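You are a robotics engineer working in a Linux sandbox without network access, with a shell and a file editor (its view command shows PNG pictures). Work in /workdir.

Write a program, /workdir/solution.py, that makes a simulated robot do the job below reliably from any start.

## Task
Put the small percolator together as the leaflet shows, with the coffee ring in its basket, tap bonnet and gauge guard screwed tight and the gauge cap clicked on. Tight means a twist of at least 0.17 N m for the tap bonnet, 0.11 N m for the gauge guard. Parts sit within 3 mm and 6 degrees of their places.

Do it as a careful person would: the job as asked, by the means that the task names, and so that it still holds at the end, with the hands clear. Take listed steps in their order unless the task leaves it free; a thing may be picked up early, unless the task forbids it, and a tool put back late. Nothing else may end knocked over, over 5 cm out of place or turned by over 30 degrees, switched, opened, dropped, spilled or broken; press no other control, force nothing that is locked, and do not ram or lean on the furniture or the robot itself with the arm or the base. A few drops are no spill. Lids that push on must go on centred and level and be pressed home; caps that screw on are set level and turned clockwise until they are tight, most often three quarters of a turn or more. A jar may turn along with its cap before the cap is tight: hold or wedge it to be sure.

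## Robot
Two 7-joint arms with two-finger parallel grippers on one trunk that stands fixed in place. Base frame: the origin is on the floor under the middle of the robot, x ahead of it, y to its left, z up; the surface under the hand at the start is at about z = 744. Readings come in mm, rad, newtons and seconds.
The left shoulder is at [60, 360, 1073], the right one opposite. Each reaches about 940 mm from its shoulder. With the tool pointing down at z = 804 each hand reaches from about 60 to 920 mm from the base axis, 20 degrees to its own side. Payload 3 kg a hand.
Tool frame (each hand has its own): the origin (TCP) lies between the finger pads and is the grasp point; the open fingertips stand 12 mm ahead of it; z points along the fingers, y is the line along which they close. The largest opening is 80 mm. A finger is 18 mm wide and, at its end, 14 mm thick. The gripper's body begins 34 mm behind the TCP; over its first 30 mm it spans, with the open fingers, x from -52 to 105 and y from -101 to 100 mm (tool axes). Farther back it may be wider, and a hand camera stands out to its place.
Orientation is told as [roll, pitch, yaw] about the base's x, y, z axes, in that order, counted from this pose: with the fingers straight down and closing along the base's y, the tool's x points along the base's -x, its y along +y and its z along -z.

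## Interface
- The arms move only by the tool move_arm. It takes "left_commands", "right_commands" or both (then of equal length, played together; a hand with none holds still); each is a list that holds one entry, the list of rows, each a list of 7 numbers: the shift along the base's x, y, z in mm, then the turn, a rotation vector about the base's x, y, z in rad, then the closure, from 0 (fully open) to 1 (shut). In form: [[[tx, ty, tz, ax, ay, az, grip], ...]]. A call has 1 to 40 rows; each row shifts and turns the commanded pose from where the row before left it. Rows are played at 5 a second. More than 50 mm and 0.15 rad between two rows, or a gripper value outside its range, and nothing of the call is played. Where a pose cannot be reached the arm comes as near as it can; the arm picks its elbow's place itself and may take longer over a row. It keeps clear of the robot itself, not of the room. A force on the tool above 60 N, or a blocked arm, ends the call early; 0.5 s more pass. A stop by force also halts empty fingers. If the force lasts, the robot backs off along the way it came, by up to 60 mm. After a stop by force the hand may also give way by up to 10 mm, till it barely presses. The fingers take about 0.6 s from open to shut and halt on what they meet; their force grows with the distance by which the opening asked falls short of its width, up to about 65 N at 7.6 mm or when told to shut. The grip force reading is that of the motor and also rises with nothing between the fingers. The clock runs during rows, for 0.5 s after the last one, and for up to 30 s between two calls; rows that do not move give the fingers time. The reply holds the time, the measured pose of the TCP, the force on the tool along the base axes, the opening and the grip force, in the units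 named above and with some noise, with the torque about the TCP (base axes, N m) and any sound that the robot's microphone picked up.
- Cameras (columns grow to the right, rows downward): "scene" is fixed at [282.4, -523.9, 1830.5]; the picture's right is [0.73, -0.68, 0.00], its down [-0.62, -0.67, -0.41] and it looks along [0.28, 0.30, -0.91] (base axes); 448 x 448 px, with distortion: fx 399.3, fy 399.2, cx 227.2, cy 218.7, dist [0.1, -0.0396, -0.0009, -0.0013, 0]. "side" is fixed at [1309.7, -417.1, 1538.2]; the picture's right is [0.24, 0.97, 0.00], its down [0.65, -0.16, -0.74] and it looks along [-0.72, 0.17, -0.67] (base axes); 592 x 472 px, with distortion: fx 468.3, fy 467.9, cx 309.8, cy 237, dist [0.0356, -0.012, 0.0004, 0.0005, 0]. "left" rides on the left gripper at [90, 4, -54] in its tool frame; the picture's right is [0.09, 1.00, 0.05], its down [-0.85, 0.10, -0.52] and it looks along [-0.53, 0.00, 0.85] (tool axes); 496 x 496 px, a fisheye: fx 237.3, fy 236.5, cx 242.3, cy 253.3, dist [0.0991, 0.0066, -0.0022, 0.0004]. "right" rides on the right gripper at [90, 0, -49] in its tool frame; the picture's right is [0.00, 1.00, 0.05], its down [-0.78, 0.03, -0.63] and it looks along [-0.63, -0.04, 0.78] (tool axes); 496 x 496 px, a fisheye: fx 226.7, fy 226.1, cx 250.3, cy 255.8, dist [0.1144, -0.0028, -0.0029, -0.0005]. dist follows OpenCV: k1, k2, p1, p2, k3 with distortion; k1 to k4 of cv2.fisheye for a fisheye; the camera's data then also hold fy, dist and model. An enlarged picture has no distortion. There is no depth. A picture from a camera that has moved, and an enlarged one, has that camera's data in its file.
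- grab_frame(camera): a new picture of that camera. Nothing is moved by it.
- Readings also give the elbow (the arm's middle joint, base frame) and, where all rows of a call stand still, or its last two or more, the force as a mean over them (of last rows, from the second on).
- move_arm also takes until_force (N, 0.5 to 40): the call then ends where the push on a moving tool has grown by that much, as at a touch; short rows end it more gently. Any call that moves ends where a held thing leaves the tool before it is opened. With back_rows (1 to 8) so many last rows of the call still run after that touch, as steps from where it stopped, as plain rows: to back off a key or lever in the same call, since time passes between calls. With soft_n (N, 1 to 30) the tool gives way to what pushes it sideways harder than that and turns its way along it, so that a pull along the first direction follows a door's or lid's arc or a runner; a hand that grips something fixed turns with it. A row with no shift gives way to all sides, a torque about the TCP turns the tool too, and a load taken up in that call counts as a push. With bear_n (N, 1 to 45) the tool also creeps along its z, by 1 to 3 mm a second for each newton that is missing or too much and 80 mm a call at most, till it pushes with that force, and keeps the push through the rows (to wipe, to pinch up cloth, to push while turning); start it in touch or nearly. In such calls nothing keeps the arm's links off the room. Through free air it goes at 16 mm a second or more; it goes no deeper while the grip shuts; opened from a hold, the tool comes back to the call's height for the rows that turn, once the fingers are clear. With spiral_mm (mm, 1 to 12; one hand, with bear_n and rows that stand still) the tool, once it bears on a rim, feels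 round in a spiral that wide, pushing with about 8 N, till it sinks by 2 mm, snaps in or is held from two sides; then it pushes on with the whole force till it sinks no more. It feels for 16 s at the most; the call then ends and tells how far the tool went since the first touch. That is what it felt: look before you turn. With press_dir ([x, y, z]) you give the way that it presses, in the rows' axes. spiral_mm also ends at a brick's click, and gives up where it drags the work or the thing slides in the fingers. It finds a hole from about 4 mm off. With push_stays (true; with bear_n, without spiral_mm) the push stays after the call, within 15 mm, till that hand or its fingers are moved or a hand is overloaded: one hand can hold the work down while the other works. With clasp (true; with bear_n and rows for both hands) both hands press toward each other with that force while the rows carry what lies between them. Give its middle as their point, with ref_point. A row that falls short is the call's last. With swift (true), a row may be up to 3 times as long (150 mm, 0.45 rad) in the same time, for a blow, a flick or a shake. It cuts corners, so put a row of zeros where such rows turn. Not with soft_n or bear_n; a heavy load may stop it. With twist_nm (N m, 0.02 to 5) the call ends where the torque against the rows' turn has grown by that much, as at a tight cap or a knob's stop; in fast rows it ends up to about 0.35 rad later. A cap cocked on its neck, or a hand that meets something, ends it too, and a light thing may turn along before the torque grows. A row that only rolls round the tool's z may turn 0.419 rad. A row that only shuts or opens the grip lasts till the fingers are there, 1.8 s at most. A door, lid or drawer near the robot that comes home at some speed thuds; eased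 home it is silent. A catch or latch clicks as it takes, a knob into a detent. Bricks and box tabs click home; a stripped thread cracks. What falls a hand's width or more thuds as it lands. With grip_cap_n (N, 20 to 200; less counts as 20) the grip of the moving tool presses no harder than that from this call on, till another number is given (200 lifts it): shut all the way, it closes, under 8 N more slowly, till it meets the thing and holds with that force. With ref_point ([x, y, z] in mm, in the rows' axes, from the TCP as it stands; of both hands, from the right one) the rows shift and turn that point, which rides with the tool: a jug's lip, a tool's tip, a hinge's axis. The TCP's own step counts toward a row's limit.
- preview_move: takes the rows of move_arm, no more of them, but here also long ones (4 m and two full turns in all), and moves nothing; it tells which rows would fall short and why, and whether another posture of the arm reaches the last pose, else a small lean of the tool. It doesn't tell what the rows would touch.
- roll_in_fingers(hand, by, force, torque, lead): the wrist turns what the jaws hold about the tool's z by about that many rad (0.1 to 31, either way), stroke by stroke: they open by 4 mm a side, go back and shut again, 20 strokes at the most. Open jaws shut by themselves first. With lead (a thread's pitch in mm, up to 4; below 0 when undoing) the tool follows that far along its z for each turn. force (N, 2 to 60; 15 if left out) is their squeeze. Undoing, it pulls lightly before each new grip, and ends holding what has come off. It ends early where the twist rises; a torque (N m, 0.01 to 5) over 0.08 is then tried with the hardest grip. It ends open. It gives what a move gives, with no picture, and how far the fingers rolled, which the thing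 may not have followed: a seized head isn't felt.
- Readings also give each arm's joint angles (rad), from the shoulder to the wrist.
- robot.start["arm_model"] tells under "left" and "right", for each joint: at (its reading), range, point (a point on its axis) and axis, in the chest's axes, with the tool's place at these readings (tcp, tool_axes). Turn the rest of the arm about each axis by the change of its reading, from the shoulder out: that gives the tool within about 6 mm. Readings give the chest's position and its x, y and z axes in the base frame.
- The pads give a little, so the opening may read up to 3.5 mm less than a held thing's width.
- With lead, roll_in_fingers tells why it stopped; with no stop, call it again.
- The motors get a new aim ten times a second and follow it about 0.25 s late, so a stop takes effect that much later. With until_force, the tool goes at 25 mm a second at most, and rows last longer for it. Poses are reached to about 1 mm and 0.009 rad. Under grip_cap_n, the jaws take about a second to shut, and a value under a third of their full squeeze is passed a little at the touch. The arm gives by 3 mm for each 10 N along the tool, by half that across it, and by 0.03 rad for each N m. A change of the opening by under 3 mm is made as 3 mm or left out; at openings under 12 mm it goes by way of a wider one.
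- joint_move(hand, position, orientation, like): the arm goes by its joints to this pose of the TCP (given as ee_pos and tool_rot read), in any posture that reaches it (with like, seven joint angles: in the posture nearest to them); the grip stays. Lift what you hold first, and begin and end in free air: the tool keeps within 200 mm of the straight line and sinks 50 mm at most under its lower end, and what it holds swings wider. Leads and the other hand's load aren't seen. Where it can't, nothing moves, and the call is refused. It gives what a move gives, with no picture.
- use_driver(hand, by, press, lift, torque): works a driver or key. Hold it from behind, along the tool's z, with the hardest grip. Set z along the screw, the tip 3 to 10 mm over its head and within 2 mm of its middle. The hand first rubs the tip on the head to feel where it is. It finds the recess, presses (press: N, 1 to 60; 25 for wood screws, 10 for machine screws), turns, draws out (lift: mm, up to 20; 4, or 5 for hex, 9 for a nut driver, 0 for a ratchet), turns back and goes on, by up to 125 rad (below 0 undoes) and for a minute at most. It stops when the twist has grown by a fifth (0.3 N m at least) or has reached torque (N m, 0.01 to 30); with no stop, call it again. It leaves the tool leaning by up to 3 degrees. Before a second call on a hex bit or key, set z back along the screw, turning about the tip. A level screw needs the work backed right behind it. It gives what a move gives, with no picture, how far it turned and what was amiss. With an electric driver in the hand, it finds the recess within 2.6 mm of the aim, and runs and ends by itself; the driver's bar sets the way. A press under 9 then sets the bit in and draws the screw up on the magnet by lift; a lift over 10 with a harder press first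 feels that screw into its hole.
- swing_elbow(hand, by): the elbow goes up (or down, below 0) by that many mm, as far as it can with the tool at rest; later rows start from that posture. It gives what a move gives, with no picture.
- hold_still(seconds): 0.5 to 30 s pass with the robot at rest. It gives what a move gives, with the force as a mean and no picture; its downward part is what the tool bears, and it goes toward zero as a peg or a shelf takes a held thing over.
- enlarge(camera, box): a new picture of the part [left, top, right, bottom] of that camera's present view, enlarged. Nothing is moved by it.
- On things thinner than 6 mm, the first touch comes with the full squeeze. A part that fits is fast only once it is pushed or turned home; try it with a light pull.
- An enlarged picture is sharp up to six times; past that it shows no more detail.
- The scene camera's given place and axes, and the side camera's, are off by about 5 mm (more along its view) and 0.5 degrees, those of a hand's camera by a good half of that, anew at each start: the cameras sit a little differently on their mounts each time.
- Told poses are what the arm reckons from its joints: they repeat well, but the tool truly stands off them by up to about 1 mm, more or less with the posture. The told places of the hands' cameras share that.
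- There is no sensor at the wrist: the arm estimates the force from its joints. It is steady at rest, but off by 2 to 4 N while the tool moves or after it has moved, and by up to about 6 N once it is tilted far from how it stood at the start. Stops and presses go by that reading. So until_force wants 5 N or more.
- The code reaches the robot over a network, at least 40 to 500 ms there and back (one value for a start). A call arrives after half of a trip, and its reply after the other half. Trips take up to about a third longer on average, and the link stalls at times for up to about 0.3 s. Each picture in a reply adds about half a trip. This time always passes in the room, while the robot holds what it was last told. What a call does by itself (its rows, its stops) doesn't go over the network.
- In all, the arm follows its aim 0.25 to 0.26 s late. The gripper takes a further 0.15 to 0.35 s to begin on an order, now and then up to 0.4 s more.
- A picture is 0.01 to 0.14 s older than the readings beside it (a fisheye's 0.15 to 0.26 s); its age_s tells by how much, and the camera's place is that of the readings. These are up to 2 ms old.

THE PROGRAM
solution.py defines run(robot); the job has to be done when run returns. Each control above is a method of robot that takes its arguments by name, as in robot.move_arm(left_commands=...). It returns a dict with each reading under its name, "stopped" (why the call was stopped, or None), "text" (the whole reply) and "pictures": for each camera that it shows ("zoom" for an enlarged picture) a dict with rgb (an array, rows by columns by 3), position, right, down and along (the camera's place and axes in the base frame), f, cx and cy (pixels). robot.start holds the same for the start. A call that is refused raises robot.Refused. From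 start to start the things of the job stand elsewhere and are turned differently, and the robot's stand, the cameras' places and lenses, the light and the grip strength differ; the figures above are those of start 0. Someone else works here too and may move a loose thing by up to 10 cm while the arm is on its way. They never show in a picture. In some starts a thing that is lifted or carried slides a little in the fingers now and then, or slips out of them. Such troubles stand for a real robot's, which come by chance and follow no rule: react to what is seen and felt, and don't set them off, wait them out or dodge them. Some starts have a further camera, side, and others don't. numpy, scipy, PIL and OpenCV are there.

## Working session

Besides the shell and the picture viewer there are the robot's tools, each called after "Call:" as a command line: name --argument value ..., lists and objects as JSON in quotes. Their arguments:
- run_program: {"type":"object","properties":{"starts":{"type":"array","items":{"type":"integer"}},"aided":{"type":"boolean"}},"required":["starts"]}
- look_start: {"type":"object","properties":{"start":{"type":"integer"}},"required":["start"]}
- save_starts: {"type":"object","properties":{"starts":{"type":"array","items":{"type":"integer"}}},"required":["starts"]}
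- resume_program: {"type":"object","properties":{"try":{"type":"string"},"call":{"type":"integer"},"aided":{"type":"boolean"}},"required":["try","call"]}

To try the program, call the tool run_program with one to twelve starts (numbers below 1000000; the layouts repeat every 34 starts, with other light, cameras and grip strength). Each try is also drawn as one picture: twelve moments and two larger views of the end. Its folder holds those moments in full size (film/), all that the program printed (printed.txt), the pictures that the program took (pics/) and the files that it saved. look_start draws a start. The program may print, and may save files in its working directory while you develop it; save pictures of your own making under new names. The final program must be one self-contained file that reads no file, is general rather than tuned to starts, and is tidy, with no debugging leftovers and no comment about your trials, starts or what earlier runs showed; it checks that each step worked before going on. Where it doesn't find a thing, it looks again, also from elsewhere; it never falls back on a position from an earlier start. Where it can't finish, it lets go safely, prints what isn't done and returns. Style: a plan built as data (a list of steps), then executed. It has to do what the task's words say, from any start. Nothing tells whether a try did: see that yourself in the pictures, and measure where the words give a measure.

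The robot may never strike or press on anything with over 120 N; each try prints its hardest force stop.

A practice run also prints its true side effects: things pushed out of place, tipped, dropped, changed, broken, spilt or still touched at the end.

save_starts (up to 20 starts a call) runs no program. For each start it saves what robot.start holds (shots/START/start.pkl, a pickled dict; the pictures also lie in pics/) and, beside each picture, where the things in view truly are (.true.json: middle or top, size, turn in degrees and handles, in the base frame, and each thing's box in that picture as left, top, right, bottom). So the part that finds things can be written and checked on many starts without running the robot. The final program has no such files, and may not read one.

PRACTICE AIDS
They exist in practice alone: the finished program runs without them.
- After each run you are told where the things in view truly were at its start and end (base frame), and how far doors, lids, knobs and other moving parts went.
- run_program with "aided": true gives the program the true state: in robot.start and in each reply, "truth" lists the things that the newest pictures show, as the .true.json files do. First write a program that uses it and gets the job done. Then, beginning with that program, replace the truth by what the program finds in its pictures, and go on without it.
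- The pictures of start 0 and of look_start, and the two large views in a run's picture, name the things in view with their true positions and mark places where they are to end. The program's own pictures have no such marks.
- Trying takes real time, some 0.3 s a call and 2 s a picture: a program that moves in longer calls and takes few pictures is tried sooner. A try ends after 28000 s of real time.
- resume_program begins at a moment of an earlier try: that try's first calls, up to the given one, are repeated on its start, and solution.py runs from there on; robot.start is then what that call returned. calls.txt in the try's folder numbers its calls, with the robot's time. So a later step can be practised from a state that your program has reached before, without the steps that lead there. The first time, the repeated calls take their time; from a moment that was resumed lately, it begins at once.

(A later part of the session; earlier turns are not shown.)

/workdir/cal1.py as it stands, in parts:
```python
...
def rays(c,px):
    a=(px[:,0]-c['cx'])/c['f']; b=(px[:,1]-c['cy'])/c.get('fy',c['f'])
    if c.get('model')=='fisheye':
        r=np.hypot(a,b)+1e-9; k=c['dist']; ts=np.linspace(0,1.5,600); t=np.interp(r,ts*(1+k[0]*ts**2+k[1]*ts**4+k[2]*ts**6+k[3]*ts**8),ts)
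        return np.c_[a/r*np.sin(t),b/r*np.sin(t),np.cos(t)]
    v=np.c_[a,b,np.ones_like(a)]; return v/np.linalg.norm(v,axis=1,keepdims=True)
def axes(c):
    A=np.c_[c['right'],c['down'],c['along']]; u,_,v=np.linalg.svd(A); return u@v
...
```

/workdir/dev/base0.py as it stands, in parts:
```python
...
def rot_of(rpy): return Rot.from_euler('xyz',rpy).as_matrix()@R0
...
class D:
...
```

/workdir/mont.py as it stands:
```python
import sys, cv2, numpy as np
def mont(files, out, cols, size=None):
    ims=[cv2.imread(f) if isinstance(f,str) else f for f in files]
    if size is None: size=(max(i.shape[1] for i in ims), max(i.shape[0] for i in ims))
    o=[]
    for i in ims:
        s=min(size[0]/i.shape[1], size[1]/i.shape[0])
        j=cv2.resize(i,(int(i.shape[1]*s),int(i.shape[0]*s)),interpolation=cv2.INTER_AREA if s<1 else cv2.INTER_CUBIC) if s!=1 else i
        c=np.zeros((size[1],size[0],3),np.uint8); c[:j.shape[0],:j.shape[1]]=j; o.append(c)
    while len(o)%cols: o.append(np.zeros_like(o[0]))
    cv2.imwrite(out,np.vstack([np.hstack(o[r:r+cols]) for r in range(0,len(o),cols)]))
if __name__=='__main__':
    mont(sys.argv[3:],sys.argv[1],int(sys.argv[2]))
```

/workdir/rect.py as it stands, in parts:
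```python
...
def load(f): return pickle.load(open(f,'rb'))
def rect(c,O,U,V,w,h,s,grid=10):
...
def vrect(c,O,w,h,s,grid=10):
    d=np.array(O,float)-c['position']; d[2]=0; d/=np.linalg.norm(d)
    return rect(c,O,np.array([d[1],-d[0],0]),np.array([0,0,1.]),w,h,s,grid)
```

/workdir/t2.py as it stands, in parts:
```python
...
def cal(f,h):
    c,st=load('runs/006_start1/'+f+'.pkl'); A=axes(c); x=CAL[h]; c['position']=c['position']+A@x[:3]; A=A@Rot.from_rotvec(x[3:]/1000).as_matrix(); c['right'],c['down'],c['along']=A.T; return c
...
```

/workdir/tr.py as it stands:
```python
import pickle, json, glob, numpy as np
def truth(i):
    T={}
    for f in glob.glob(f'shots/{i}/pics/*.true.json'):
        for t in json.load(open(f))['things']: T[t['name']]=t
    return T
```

```bash
cd /workdir && cat rect.py && cat dev/e5.py && ls runs/003_start1 runs/004_start4 pics | head -60; python mont.py v/m.png 4 runs/006_start1/{p_all,p_gauge,p_gauge2,p_tap,p_tap2,p_top,p_well,p_well2,h_bonnet,h_cup,h_cap,h_guardtop}.png
```

```text
import sys,pickle,cv2,numpy as np
sys.path.insert(0,'dev')
from base0 import *
def load(f): return pickle.load(open(f,'rb'))
def rect(c,O,U,V,w,h,s,grid=10):
    # plane O + u U + v V, u in w, v in h
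    us=np.arange(w[0],w[1],1/s); vs=np.arange(h[1],h[0],-1/s)
    uu,vv=np.meshgrid(us,vs); P=np.array(O)+uu.reshape(-1,1)*U+vv.reshape(-1,1)*V
    px=project(c,P).astype(np.float32).reshape(len(vs),len(us),2)
    im=cv2.remap(np.ascontiguousarray(c['rgb'][:,:,::-1]),px[...,0],px[...,1],cv2.INTER_CUBIC)
    im=(255*(im/255.)**0.7).astype(np.uint8)
    o=im.copy()
    for u in range(int(np.ceil(w[0]/grid))*grid,int(w[1]),grid):
        x=int(round((u-w[0])*s)); cv2.line(o,(x,0),(x,len(vs)),(0,255,0),1); cv2.putText(im,str(u),(x-8,10),0,.35,(0,255,255),1)
    for v in range(int(np.ceil(h[0]/grid))*grid,int(h[1]),grid):
        y=int(round((h[1]-v)*s)); cv2.line(o,(0,y),(len(us),y),(0,255,0),1); cv2.putText(im,str(v),(0,y+3),0,.35,(0,255,255),1)
    return cv2.addWeighted(im,.75,o,.25,0)
def vrect(c,O,w,h,s,grid=10):
    d=np.array(O,float)-c['position']; d[2]=0; d/=np.linalg.norm(d)
    return rect(c,O,np.array([d[1],-d[0],0]),np.array([0,0,1.]),w,h,s,grid)
def run(robot):
    import io,contextlib
    d=D(robot); T={t['name']:t for t in robot.start['truth']}
    zt=T['small percolator']['foot_top_z'][0]; out={}
    def st(): return {k:v for k,v in d.st.items() if k not in('pictures','text','truth')}
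    def frame(h,name):
        d.upd(robot.grab_frame(camera=h)); out[name]=(d.pics[h],st())
    def zoom(h,pts,name):
        u=project(d.pics[h],pts); box=[int(v) for v in np.clip([*u.min(0),*u.max(0)],0,496)]
        out[name]=(robot.enlarge(camera=h,box=box)['pictures']['zoom'],st())
    cen={'left':np.mean([T[n]['centre'] for n in('coffee basket','spreader plate')],0)+[0,0,0],'right':np.mean([T[n]['centre'] for n in('percolator lid','coffee filter ring')],0)}
    with contextlib.redirect_stdout(io.StringIO()):
      for h in ('left','right'):
        out[h+'_0']=(d.pics[h],st()); p,R=d.pose(h)
        for sg in (1,-1):
            zoom(h,p+np.array([[x,sg*y,z] for x in(-12,14) for y,z in((36,16),(58,16),(40,-34),(72,-34))])@R.T,f'{h}_fin{sg}')
      for h,s in (('left',1),('right',-1)):
        for k,(off,yaw) in enumerate((([20,0],0),([-90,s*110],-s*45))):
            p=np.r_[cen[h][:2]+off,zt+335]; sh=np.array([60,s*360]); r=np.linalg.norm(p[:2]-sh); p[:2]=sh+(p[:2]-sh)*np.clip(r,380,730)/r
            d.go(h,p,ori(yaw),step=45); d.upd(robot.hold_still(seconds=.5)); frame(h,f'{h}_{k+1}')
            n=2 if h=='left' else 1; w=250 if h=='left' else 200
            for i in range(n):
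                for j in range(n):
                    xs=np.linspace(-w,w,n+1); pts=[[cen[h][0]+x,cen[h][1]+y,zt] for x in (xs[i]-8,xs[i+1]+8) for y in (xs[j]-8,xs[j+1]+8)]
                    zoom(h,np.array(pts),f'{h}_{k+1}_{i}{j}')
    pickle.dump(out,open('survey.pkl','wb'))
pics:

runs/003_start1:
a0.png
b0.png
b1.png
b2.png
b3.png
b4.png
b5.png
b6.png
b7.png
b8.png
calls.txt
film
film.png
pics
printed.txt
solution.py

runs/004_start4:
pics
```

View /workdir/v/m.png

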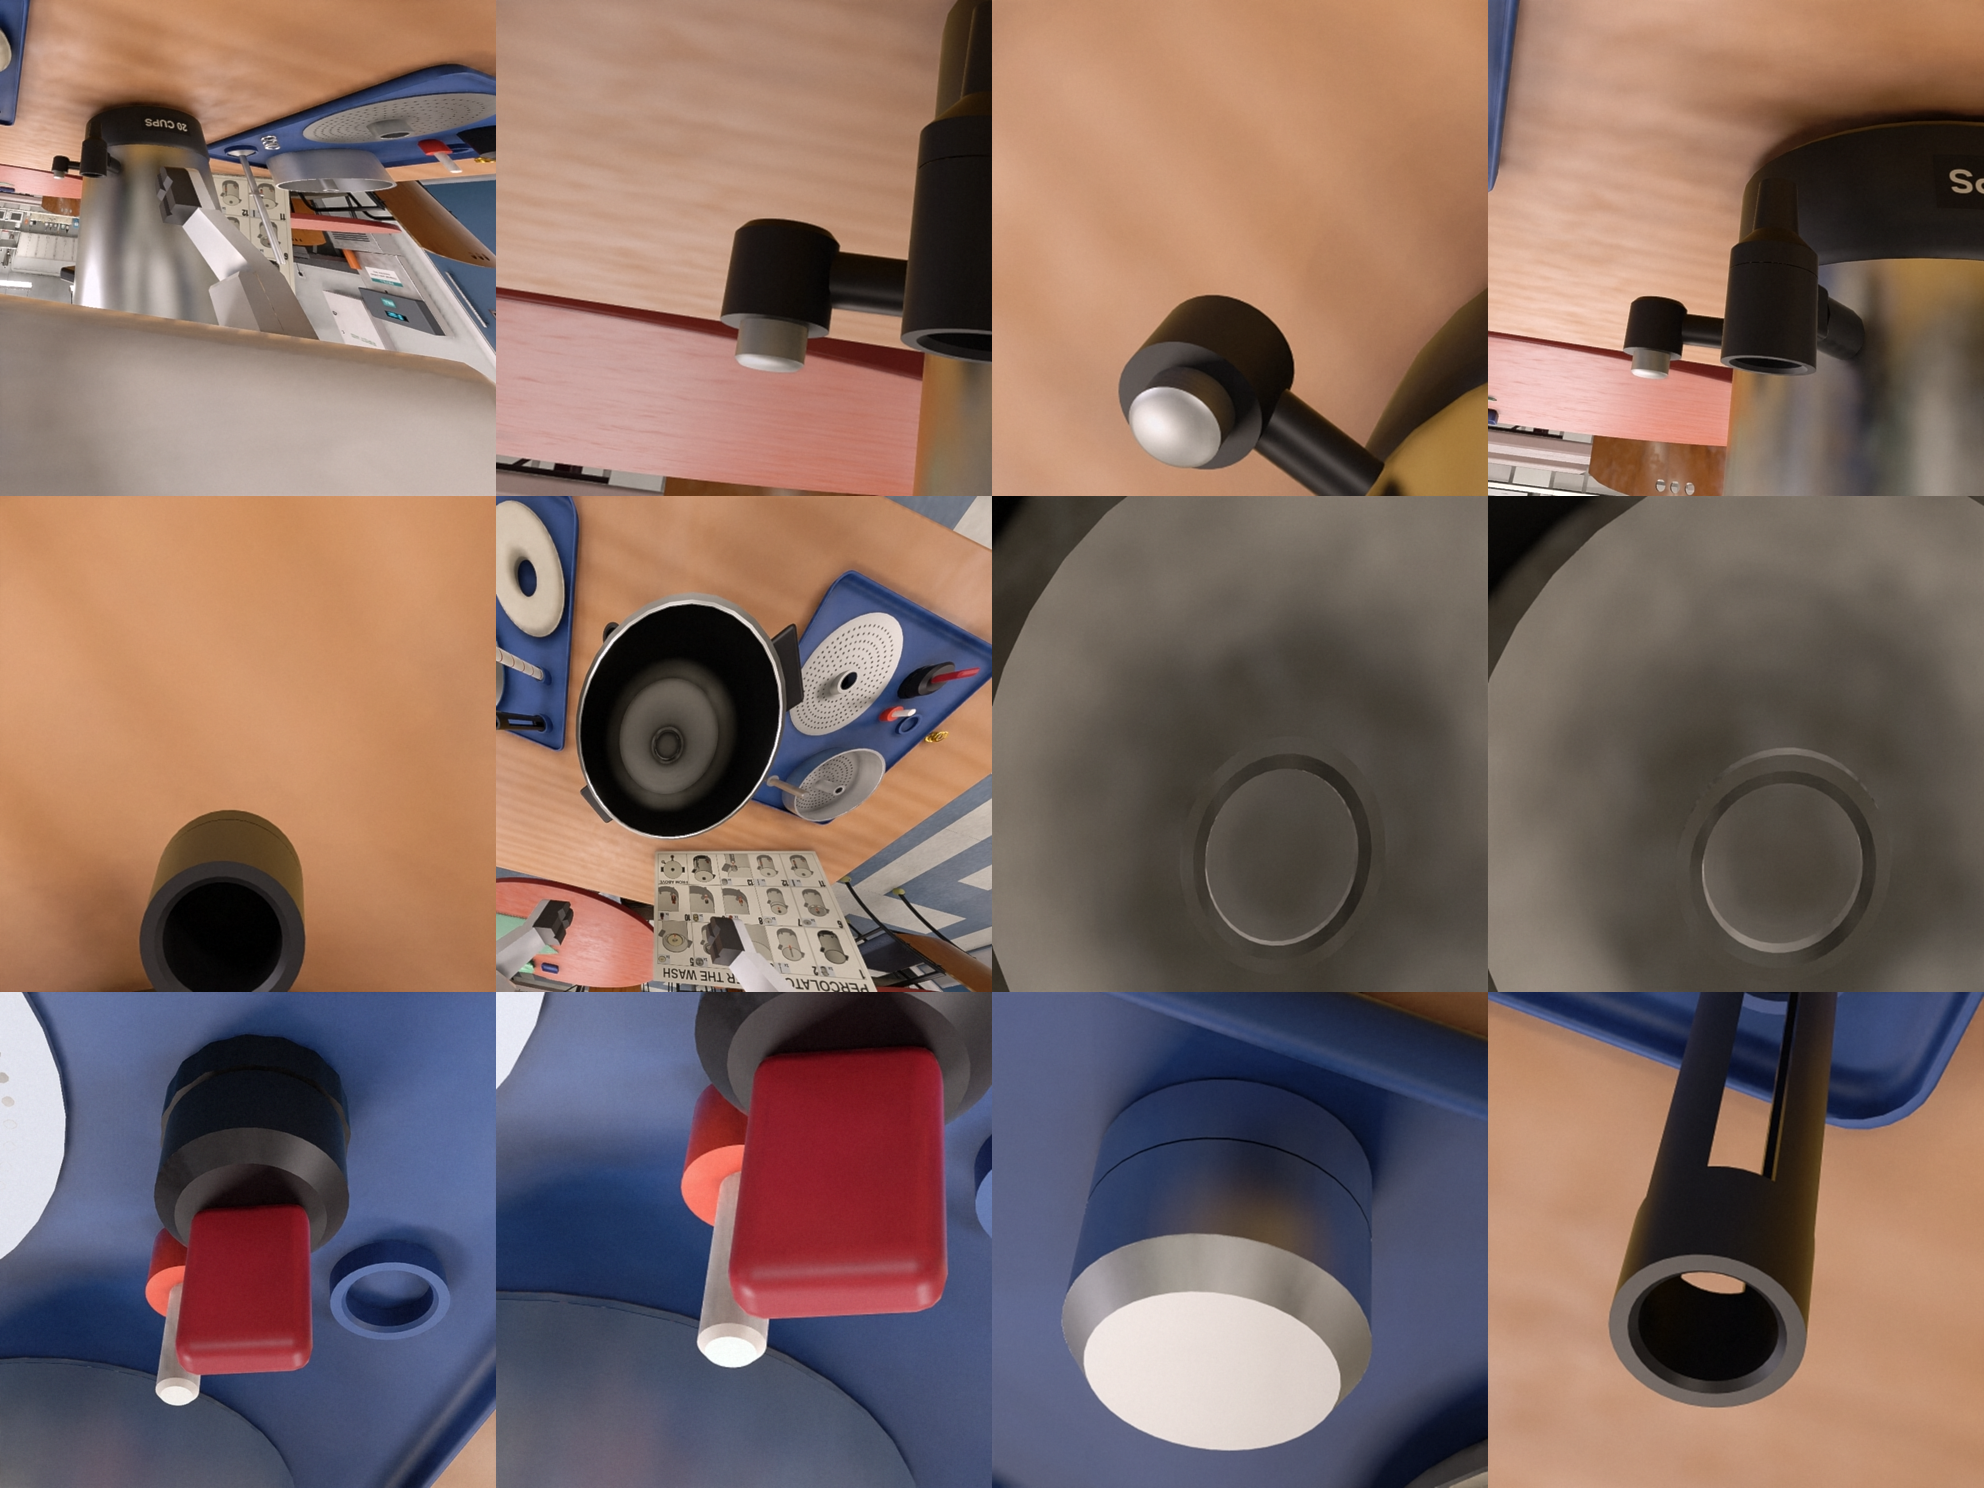

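```bash
cd /workdir && python -c "
import cv2
from mont import mont
mont([cv2.imread('runs/003_start1/b%d.png'%i) for i in range(9)],'v/m.png',3)
"
```

```text
(no output)
```

View /workdir/v/m.png

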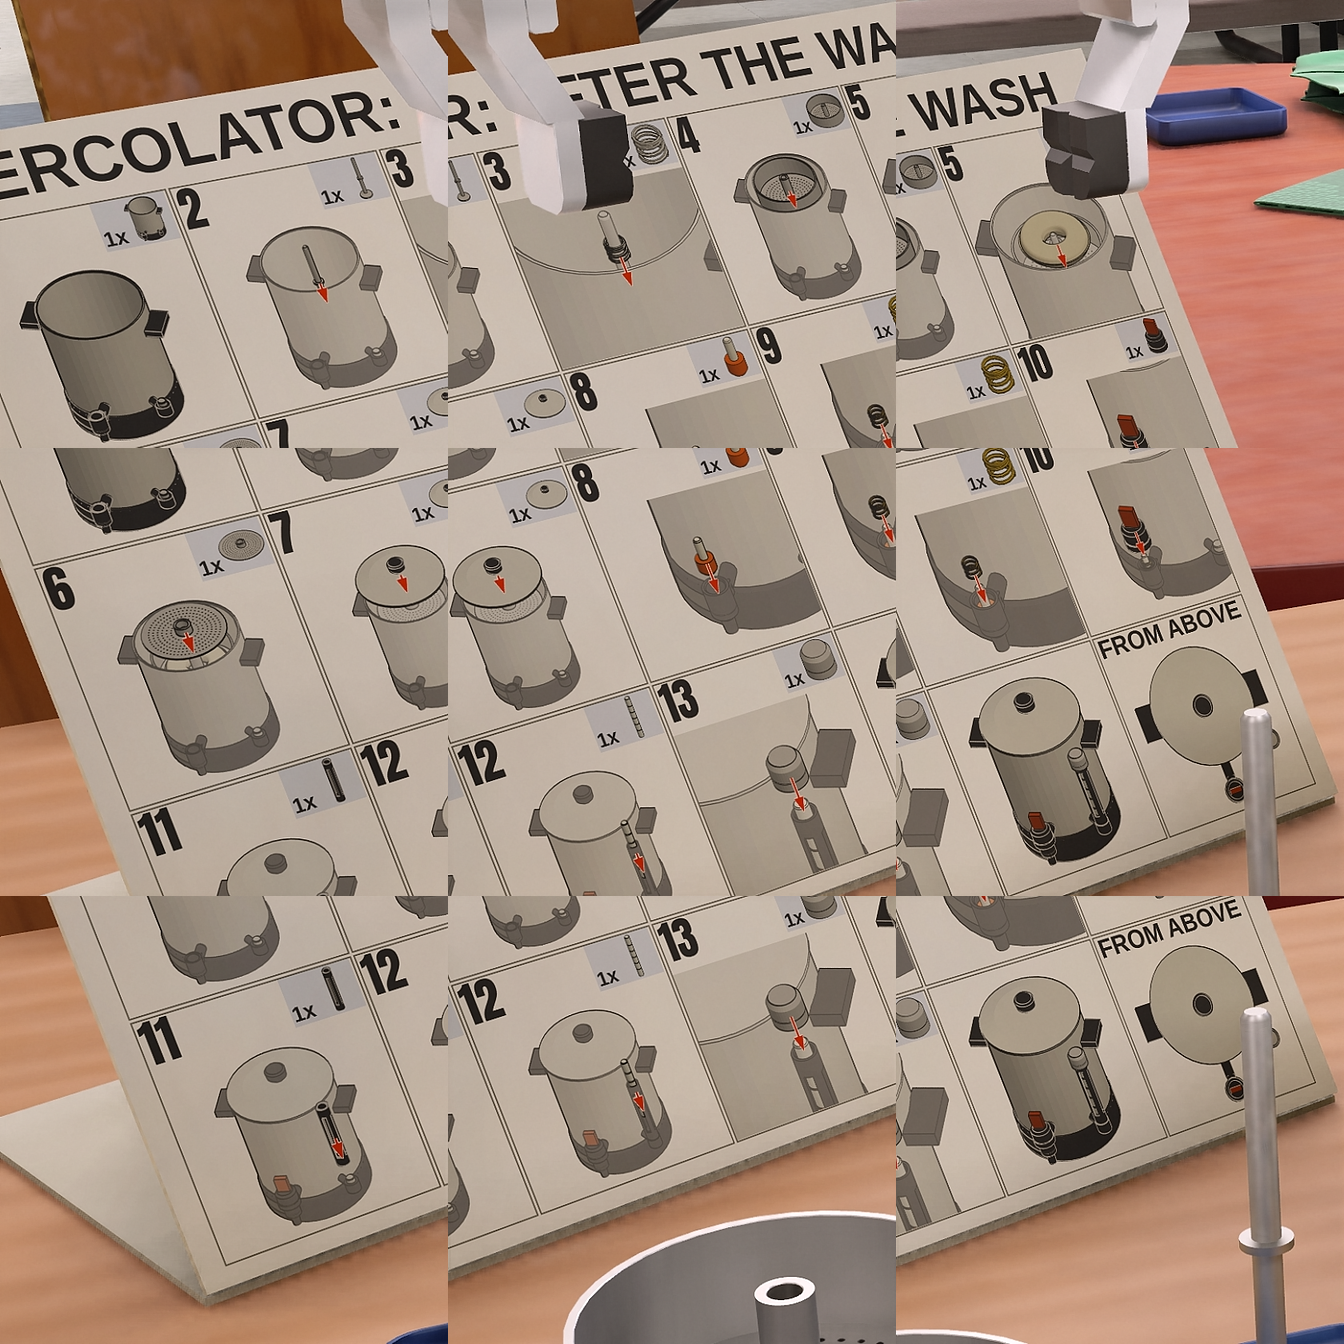

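```bash
cd /workdir && cat > t5.py <<'E'
from t2 import *
from cal1 import rays
def ray(c,u): return c['position'], axes(c)@rays(c,np.array([u],float))[0]
def tri(rs):
    A=sum(np.eye(3)-np.outer(d,d) for o,d in rs); b=sum((np.eye(3)-np.outer(d,d))@o for o,d in rs); p=np.linalg.solve(A,b)
    return p,[round(float(np.linalg.norm(np.cross(p-o,d))),2) for o,d in rs]
p,e=tri([ray(cal('p_gauge','right'),(769-496,359)),ray(cal('p_gauge2','right'),(1175-992,427))]); print(p,e)
d=p-C; print(np.hypot(*d[:2]),np.degrees(np.arctan2(d[1],d[0]))%360-(360-54-90),d[2])
X_,Y_=np.eye(3)[:2]; O_=np.r_[p[:2],C[2]]
mont([vrect(cal('p_gauge','right'),O_,(-25,25),(55,110),12,5),rect(cal('p_gauge2','right'),p,X_,Y_,(-25,25),(-25,25),12,5),rect(cal('p_gauge2','right'),p-[0,0,9],X_,Y_,(-25,25),(-25,25),12,5)],'v/m.png',3)
E
python t5.py; python - <<'E'
import sys; sys.path.insert(0,'/workdir')
import os; os.chdir('/workdir')
from tr import truth
import numpy as np
for i in range(34):
    T=truth(i); t=T['small percolator']; a=np.radians(t['yaw']); C=np.array(t['centre'][:2])+28.5*np.array([-np.sin(a),np.cos(a)])
    f=lambda p:'%d/%d'%(np.hypot(p[0]-60,p[1]-360),np.hypot(p[0]-60,p[1]+360))
    print(i,'pot',f(C),int(t['yaw']-90)%360,*[n.split()[-1][:4]+' '+(f(T[n]['centre']) if n in T else '-') for n in('pump stem','stem spring','coffee basket','spreader plate','tap seat cup','tap spring','tap bonnet','percolator lid')],T['tap bonnet']['tilt'] if 'tap bonnet' in T else '')
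E
```

```text
[ 687.83899293 -233.35165845  823.50420415] [0.14, 0.14]
119.54103958638919 49.09655388831493 88.50420414619441
0 pot 911/640 144 stem 768/715 spri 737/725 bask 734/811 plat 608/638 cup 646/755 spri 864/769 bonn 585/751 lid 1086/567 0
1 pot 795/683 216 stem 739/805 spri 682/754 bask 711/896 plat 586/745 cup 593/837 spri 609/930 bonn 554/819 lid 989/529 0
2 pot 746/847 189 stem 666/974 spri 608/906 bask 582/1000 plat 521/832 cup 432/908 spri 597/935 bonn 418/842 lid 918/734 0
3 pot 897/613 130 stem 823/751 spri 737/885 bask 757/830 plat 684/662 cup 753/751 spri 771/678 bonn 637/746 lid 1128/599 93
4 pot 836/727 238 stem 671/755 spri 657/712 bask 637/828 plat 569/666 cup 582/881 spri 755/860 bonn 528/751 lid 1066/686 103
5 pot 736/606 135 stem 690/742 spri 452/767 bask 648/843 plat 573/697 cup 517/852 spri 729/845 bonn 484/761 lid 967/503 0
6 pot 691/557 155 stem 510/650 spri 589/700 bask 438/760 plat 354/626 cup 561/806 spri 484/855 bonn 313/751 lid 890/417 93
7 pot 982/685 209 stem 853/720 spri 885/835 bask 791/790 plat 713/617 cup 785/878 spri 570/663 bonn 689/721 lid 1173/635 103
8 pot 715/633 224 stem 639/773 spri 594/728 bask 546/811 plat 491/654 cup 422/755 spri 427/723 bonn 370/713 lid 1021/625 0
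9 pot 967/659 197 stem 838/705 spri 805/644 bask 735/729 plat 705/587 cup 795/706 spri 828/730 bonn 586/662 lid 1157/597 103
10 pot 862/694 171 stem 765/781 spri 543/777 bask 737/873 plat 618/707 cup 464/701 spri 711/751 bonn 627/810 lid 1053/588 103
11 pot 875/617 146 stem 851/775 spri 816/719 bask 756/820 plat 690/665 cup 769/749 spri 663/746 bonn 616/700 lid 1154/640 0
12 pot 810/711 225 stem 671/787 spri 620/751 bask 599/841 plat 508/698 cup 407/790 spri 439/806 bonn 452/760 lid 1043/660 103
13 pot 772/649 157 stem 634/744 spri 614/687 bask 522/766 plat 521/622 cup 626/861 spri 408/784 bonn 342/656 lid 1043/678 90
14 pot 662/690 234 stem 534/757 spri 566/779 bask 448/814 plat 405/652 cup 485/725 spri 432/555 bonn 339/735 lid 901/570 103
15 pot 799/825 194 stem 703/913 spri 637/854 bask 672/989 plat 547/827 cup 576/959 spri 545/930 bonn 490/906 lid 983/709 90
16 pot 706/614 174 stem 545/683 spri 345/675 bask 432/757 plat 407/601 cup 338/727 spri 304/665 bonn 294/701 lid 920/526 103
17 pot 870/704 175 stem 710/847 spri 658/765 bask 614/842 plat 551/696 cup 494/824 spri 461/812 bonn 509/769 lid 1098/714 103
18 pot 744/630 127 stem 726/867 spri 550/858 bask 652/917 plat 573/766 cup 661/824 spri 448/738 bonn 482/856 lid 990/590 90
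19 pot 848/666 159 stem 789/849 spri 770/765 bask 680/842 plat 654/687 cup 785/957 spri 578/751 bonn 524/729 lid 1149/714 0
20 pot 831/634 129 stem 791/795 spri 737/737 bask 710/857 plat 633/687 cup 550/805 spri 623/551 bonn 536/713 lid 1129/656 0
21 pot 800/666 141 stem 862/881 spri 797/905 bask 845/994 plat 693/832 cup 731/1044 spri 634/913 bonn 681/951 lid 878/437 0
22 pot 903/787 163 stem 780/834 spri 779/891 bask 696/890 plat 627/737 cup 536/821 spri 658/936 bonn 536/781 lid 1049/664 0
23 pot 906/612 167 stem 841/716 spri 584/704 bask 763/762 plat 702/614 cup 656/677 spri 721/834 bonn 608/657 lid 1104/588 103
24 pot 755/802 167 stem 641/885 spri 585/813 bask 561/925 plat 495/766 cup 374/880 spri 583/850 bonn 411/809 lid 937/689 103
25 pot 948/716 233 stem 851/791 spri 938/845 bask 783/855 plat 692/705 cup 680/820 spri 650/811 bonn 639/758 lid 1183/706 0
26 pot 881/636 139 stem 842/825 spri 790/744 bask 753/848 plat 698/697 cup 634/792 spri 567/802 bonn 621/744 lid 1115/633 0
27 pot 979/705 123 stem 876/768 spri 829/714 bask 797/818 plat 736/673 cup 622/734 spri 716/738 bonn 657/731 lid 1173/660 0
28 pot 749/648 143 stem 605/742 spri 553/726 bask 519/812 plat 447/660 cup 394/753 spri 512/891 bonn 357/716 lid 1027/628 0
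29 pot 944/603 159 stem 885/776 spri 852/677 bask 811/807 plat 725/635 cup 686/734 spri 650/650 bonn 642/705 lid 1171/626 103
30 pot 935/682 171 stem 850/783 spri 802/728 bask 746/813 plat 724/644 cup 679/886 spri 798/753 bonn 613/656 lid 1101/606 0
31 pot 909/605 160 stem 873/761 spri 621/740 bask 809/816 plat 722/652 cup 928/840 spri 800/734 bonn 634/702 lid 1168/633 0
32 pot 661/581 185 stem 584/697 spri 581/756 bask 539/826 plat 446/685 cup 537/722 spri 387/824 bonn 397/788 lid 915/482 0
33 pot 835/704 183 stem 729/790 spri 670/761 bask 667/862 plat 572/695 cup 487/789 spri 754/914 bonn 562/798 lid 1086/713 103
```

View /workdir/v/m.png

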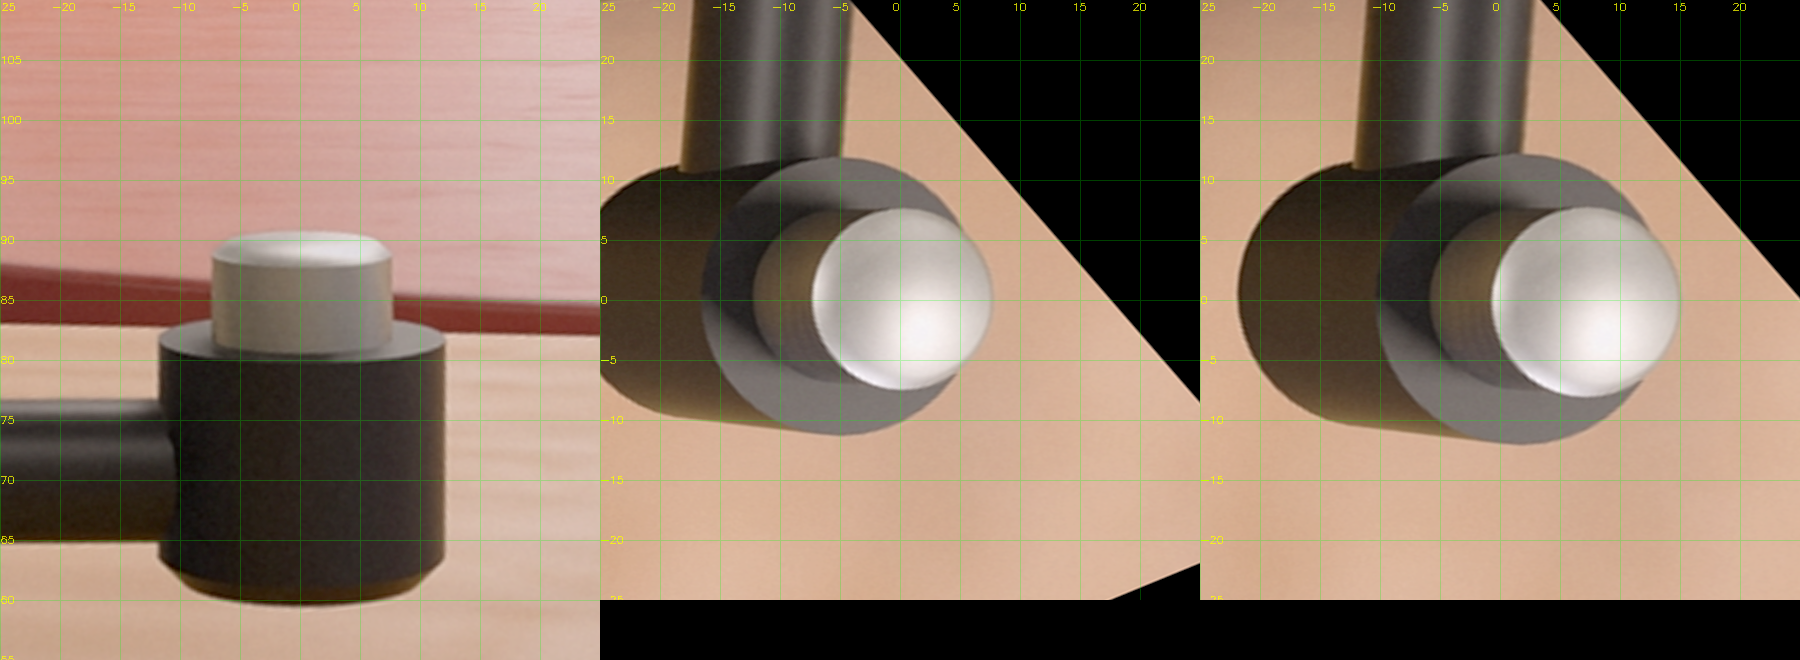

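```bash
cd /workdir && cat > dev/a_geom.py <<'E'
"""Puts the small percolator together as its leaflet shows.

Lengths are in mm and angles in rad. A part's frame has its origin in the middle of its
foot and its z along its axis; the pot's x points at the tap.
"""
from dataclasses import dataclass, field, replace
from math import atan2, ceil, cos, pi, radians as rad, sin

import cv2
import numpy as np
from scipy.optimize import least_squares
from scipy.spatial.transform import Rotation


class Trouble(Exception):
    """Something did not work; the text says what."""


# ---------------------------------------------------------------- geometry

UP = np.array([0.0, 0.0, 1.0])
TOOL_DOWN = np.diag([-1.0, 1.0, -1.0])


def vec(*values):
    return np.array(values, float)


def norm(v):
    return np.sqrt(np.sum(np.square(v), axis=-1))


def unit(v):
    return v / (norm(v)[..., None] + 1e-12)


def wrap(angle):
    return (angle + pi) % (2 * pi) - pi


def heading(v):
    return np.arctan2(v[..., 1], v[..., 0])


def level(angle):
    """The level unit vector with this heading."""
    return np.stack([np.cos(angle), np.sin(angle), np.zeros_like(angle, float)], -1)


def turn(rotvec):
    rotvec = np.asarray(rotvec, float)
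    return Rotation.from_rotvec(rotvec.reshape(-1, 3)).as_matrix().reshape(rotvec.shape + (3,))


def rotvec(matrix):
    return Rotation.from_matrix(matrix).as_rotvec()


def apply(matrix, v):
    return np.einsum("...ij,...j->...i", matrix, v)


def attitude(yaw, tilt=0.0):
    """Tool axes with level jaws; a positive tilt leans the hand to its camera's side."""
    return turn(np.multiply.outer(yaw, UP)) @ turn(np.multiply.outer(tilt, vec(0, -1, 0))) @ TOOL_DOWN


def lattice(*axes):
    return np.stack(np.meshgrid(*axes, indexing="ij"), -1).reshape(-1, len(axes))


def span(low, high, step):
    return np.linspace(low, high, ceil(abs(high - low) / step) + 1)


def box_points(low, high, step):
    """Points on the faces of a box."""
    points = lattice(*[span(a, b, step) for a, b in zip(low, high)])
    return points[(np.isclose(points, low) | np.isclose(points, high)).any(1)]


@dataclass(frozen=True)
class Pose:
    p: np.ndarray
    R: np.ndarray = field(default_factory=lambda: np.eye(3))

    def __matmul__(self, other):
        return Pose(self.p + self.R @ other.p, self.R @ other.R)

    def inverse(self):
        return Pose(-self.p @ self.R, self.R.T)

    def out(self, points):
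        return points @ self.R.T + self.p

    def into(self, points):
        return (points - self.p) @ self.R

    def shifted(self, shift):
        return Pose(self.p + shift, self.R)

    @property
    def axis(self):
        return self.R[:, 2]

    @property
    def lean(self):
        return float(np.arccos(np.clip(self.R[2, 2], -1, 1)))


def upright(p, yaw=0.0):
    return Pose(np.asarray(p, float), turn(yaw * UP))


E
cat > dev/b_kin.py <<'E'
# ---------------------------------------------------------------- kinematics

class Chain:
    """One arm's joints; all methods work on many postures at once."""

    def __init__(self, start, side):
        model, axes = start["arm_model"][side], np.array(start["chest axes"])
        chest = Pose(np.array(start["chest position"]), axes.T)
        self.at = np.array(model["at"])
        self.low, self.high = np.array(model["range"]).T
        self.points = chest.out(np.array(model["point"]))
        self.axes = unit(np.array(model["axis"]) @ axes)
        tool_axes = Rotation.from_matrix(np.array(model["tool_axes"]).T).as_matrix()
        self.tool = chest @ Pose(np.array(model["tcp"]), tool_axes)
        self.shoulder = self.points[0]
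        self.sense = np.sign(self.axes[0, 2])

    def forward(self, q):
        """The tool's place and axes, and each joint's point and axis."""
        R, shift = np.tile(np.eye(3), (len(q), 1, 1)), np.zeros((len(q), 3))
        points, axes = [], []
        for point, axis, angle in zip(self.points, self.axes, (q - self.at).T):
            points.append(R @ point + shift)
            axes.append(R @ axis)
            K = np.cross(np.eye(3), axis)
            R = R @ (np.eye(3) + np.multiply.outer(np.sin(angle), K)
                     + np.multiply.outer(1 - np.cos(angle), K @ K))
            shift = points[-1] - R @ point
        return R @ self.tool.p + shift, R @ self.tool.R, np.stack(points, 1), np.stack(axes, 1)

    def solve(self, p, R, q, rounds, straighten=0.0):
        """Postures for the poses, by least steps from q, and by how many mm each misses."""
        for _ in range(rounds):
            at, axes_now, points, axes = self.forward(q)
            error = np.c_[(p - at) / 300, rotvec(R @ axes_now.transpose(0, 2, 1))]
            miss = 300 * norm(error)
            error *= np.minimum(1, 120 / (miss + 1e-9))[:, None]
            Jt = np.concatenate([np.cross(axes, at[:, None] - points) / 300, axes], 2)
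            J = Jt.transpose(0, 2, 1)
            pull = -straighten * q * (np.arange(7) == 2)
            step = np.linalg.solve(J @ Jt + 2e-3 * np.eye(6), (error - apply(J, pull))[..., None])
            q = np.clip(q + pull + (Jt @ step)[..., 0], self.low, self.high)
        return q, miss

    def unwrap(self, p, yaw):
        """The yaw among its equals that the last joint can take at p."""
        middle = heading(p - self.shoulder) - self.sense * (self.low[6] + self.high[6]) / 2
        return middle + wrap(yaw - middle)

    def posture(self, p, yaw, tilt):
        """Postures with the elbow up for these poses, and the least room left to a limit."""
        bearing = heading(p - self.shoulder)
        q = np.tile(vec(0, 0.4, 0, 1.9, 0, 0.9, 0), (len(p), 1))
        q[:, 0], q[:, 6] = self.sense * bearing, self.sense * (bearing - self.unwrap(p, yaw))
        q, miss = self.solve(p, attitude(yaw, tilt), q, 22, straighten=0.5)
        return q, np.where(miss < 2, self.slack(q), -1.0)

    def slack(self, q):
        stretched = q[:, 3] - 0.6
        return np.minimum(np.minimum(q - self.low, self.high - q).min(1), stretched)

    def underside(self, q):
        """Points under the wrist, the forearm and the elbow."""
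        _, _, points, axes = self.forward(q)
        wrist, across = points[:, 5], axes[:, 5]
        back = axes[:, 4] * np.sign(np.sum(axes[:, 4] * (points[:, 3] - wrist), 1))[:, None]
        balls = [(wrist + along * back + aside * across, radius) for along, aside, radius in (
            (0, 0, 55), (0, 75, 52), (0, -75, 52), (75, 80, 38), (75, -80, 38), (140, 60, 40),
            (140, -60, 40), (220, 0, 60), (300, 0, 62), (380, 0, 62))]
        balls.append((points[:, 3], 70))
        rim = np.r_[[-UP], 0.8 * level(np.arange(6) * pi / 3) - 0.6 * UP]
        return np.concatenate([centre[:, None] + radius * rim for centre, radius in balls], 1)


E
cat > t6.py <<'E'
import pickle,re,sys,time
exec(open('dev/a_geom.py').read()+open('dev/b_kin.py').read())
from rect import rot_of
import ast
for n in (0,1,9,21):
    S=pickle.load(open(f'shots/{n}/start.pkl','rb')); D=pickle.load(open(f'runs/010_start{n}/survey.pkl','rb'))
    for h in ('left','right'):
        c=Chain(S,h)
        for k in (1,2):
            a,b=D[f'{h}_{k-1}'][1],D[f'{h}_{k}'][1]
            q=np.array([a[h+'_joint angles']]); pa,pb=np.array(a[h+'_ee_pos']),np.array(b[h+'_ee_pos']); Ra,Rb=rot_of(a[h+'_tool_rot']),rot_of(b[h+'_tool_rot'])
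            for t in np.linspace(0,1,20): q,m=c.solve((pa+(pb-pa)*t)[None],(turn(rotvec(Rb@Ra.T)*t)@Ra)[None],q,3)
            qb=np.array(b[h+'_joint angles']); q2,s=c.posture(pb[None],np.array([b[h+'_tool_rot'][2]]),np.zeros(1))
            print(n,h,k,np.round(qb,2),np.round(q[0]-qb,2),np.round(q2[0]-qb,2),np.round(c.forward(qb[None])[0][0]-pb,1))
E
python t6.py; head -c 3000 runs/008_start1/printed.txt
```

```text
0 left 1 [ 0.38  0.44  0.1   1.45 -0.04  1.26  0.48] [ 0. -0. -0.  0.  0. -0.  0.] [ 0.08 -0.   -0.1   0.    0.05 -0.   -0.02] [ 0.2  0.2 -1.2]
0 left 2 [ 0.24 -0.02  0.13  2.08  0.    1.08 -0.41] [ 0. -0. -0.  0.  0.  0. -0.] [ 0.13  0.   -0.13 -0.   -0.    0.    0.  ] [ 0.3  0.1 -0.3]
0 right 1 [-0.2  -0.1  -0.13  2.17 -0.02  1.07 -0.32] [-0. -0.  0.  0.  0.  0. -0.] [-0.13  0.    0.13  0.    0.02  0.   -0.01] [ 0.3 -0.5  0.2]
0 right 2 [-0.27 -0.26 -0.35  2.32 -0.1   1.07 -1.35] [-0.  0.  0.  0. -0.  0. -0.] [-0.37  0.02  0.35 -0.    0.1  -0.   -0.08] [ 0.3 -0.1  0.3]
1 left 1 [ 0.15  0.37  0.15  1.57 -0.06  1.2   0.32] [ 0. -0. -0. -0.  0. -0. -0.] [ 0.13 -0.   -0.15 -0.    0.06 -0.   -0.04] [-0.4  0.3 -0.9]
1 left 2 [-0.01 -0.04  0.14  2.11  0.    1.06 -0.65] [-0.  0.  0. -0.  0. -0. -0.] [ 0.14  0.   -0.14 -0.   -0.   -0.    0.  ] [-0.7 -0.4 -0.7]
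1 right 1 [-0.02 -0.12 -0.07  2.22 -0.01  1.05 -0.09] [ 0.  0. -0. -0. -0.  0.  0.] [-0.08  0.    0.07 -0.    0.01  0.   -0.01] [-0.3  0.6 -0.4]
1 right 2 [-0.06 -0.39 -0.3   2.46 -0.13  1.06 -1.06] [ 0. -0. -0. -0.  0. -0.  0.] [-0.31  0.01  0.29  0.    0.13 -0.01 -0.1 ] [-0.3 -0.3 -0.3]
9 left 1 [ 0.52  0.61  0.12  1.19 -0.07  1.34  0.64] [ 0.01  0.   -0.01 -0.    0.01 -0.   -0.  ] [ 0.08 -0.   -0.12 -0.    0.07 -0.   -0.03] [-1.  0.  0.]
9 left 2 [ 0.35  0.1   0.21  1.95 -0.02  1.09 -0.21] [ 0.  0. -0. -0.  0. -0. -0.] [ 0.2   0.   -0.21 -0.    0.02  0.   -0.02] [-0.1  0.7  0.2]
9 right 1 [-0.36  0.01 -0.09  2.06  0.    1.07 -0.45] [-0.01  0.    0.01  0.    0.    0.    0.  ] [-0.09  0.    0.09  0.    0.   -0.    0.  ] [ 0.1 -0.2  0.9]
9 right 2 [-0.48 -0.08 -0.26  2.16 -0.02  1.06 -1.51] [-0.01  0.    0.01 -0.   -0.    0.    0.  ] [-0.26  0.    0.26  0.    0.02 -0.   -0.02] [0.5 0.3 0.2]
21 left 1 [ 0.16  0.62  0.13  1.19 -0.07  1.34  0.28] [-0. -0.  0. -0. -0.  0.  0.] [ 0.08 -0.   -0.13 -0.    0.07  0.   -0.03] [ 0.1 -0.4 -0.3]
21 left 2 [-0.06  0.35  0.21  1.62 -0.08  1.18 -0.61] [-0.  0.  0. -0.  0.  0. -0.] [ 0.18 -0.   -0.21 -0.01  0.08  0.01 -0.05] [0.3 1.7 0.1]
21 right 1 [ 0.13 -0.32 -0.03  2.42 -0.01  1.04  0.11] [ 0. -0. -0.  0. -0. -0. -0.] [-0.03 -0.    0.03  0.    0.01 -0.   -0.01] [-0.3 -0.  -0.6]
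21 right 2 [ 0.12 -0.54 -0.3   2.59 -0.18  1.08 -0.84] [ 0. -0. -0.  0. -0.  0.  0.] [-0.33  0.02  0.3   0.    0.18 -0.01 -0.15] [0.3 0.1 0.4]
```

```bash
cd /workdir && python mont.py v/m.png 4 runs/005_start1/s_{pump_stem,stem_spring,coffee_basket,spreader_plate,tap_spring,percolator_lid}.png runs/006_start1/{h_ring,h_lid,h_guard,h_tube,h_tubetop,h_cup2}.png; python - <<'E'
import sys; sys.path.insert(0,'/workdir')
import os; os.chdir('/workdir')
from tr import truth
for i in (1,3,4,7,13,16):
    T=truth(i)
    for n in ('percolator leaflet','tap bonnet','basket tray','lid tray'): print(i,{k:v for k,v in T[n].items() if k!='box'})
E
```

```text
Traceback (most recent call last):
  File "<stdin>", line 6, in <module>
KeyError: 'percolator leaflet'
```

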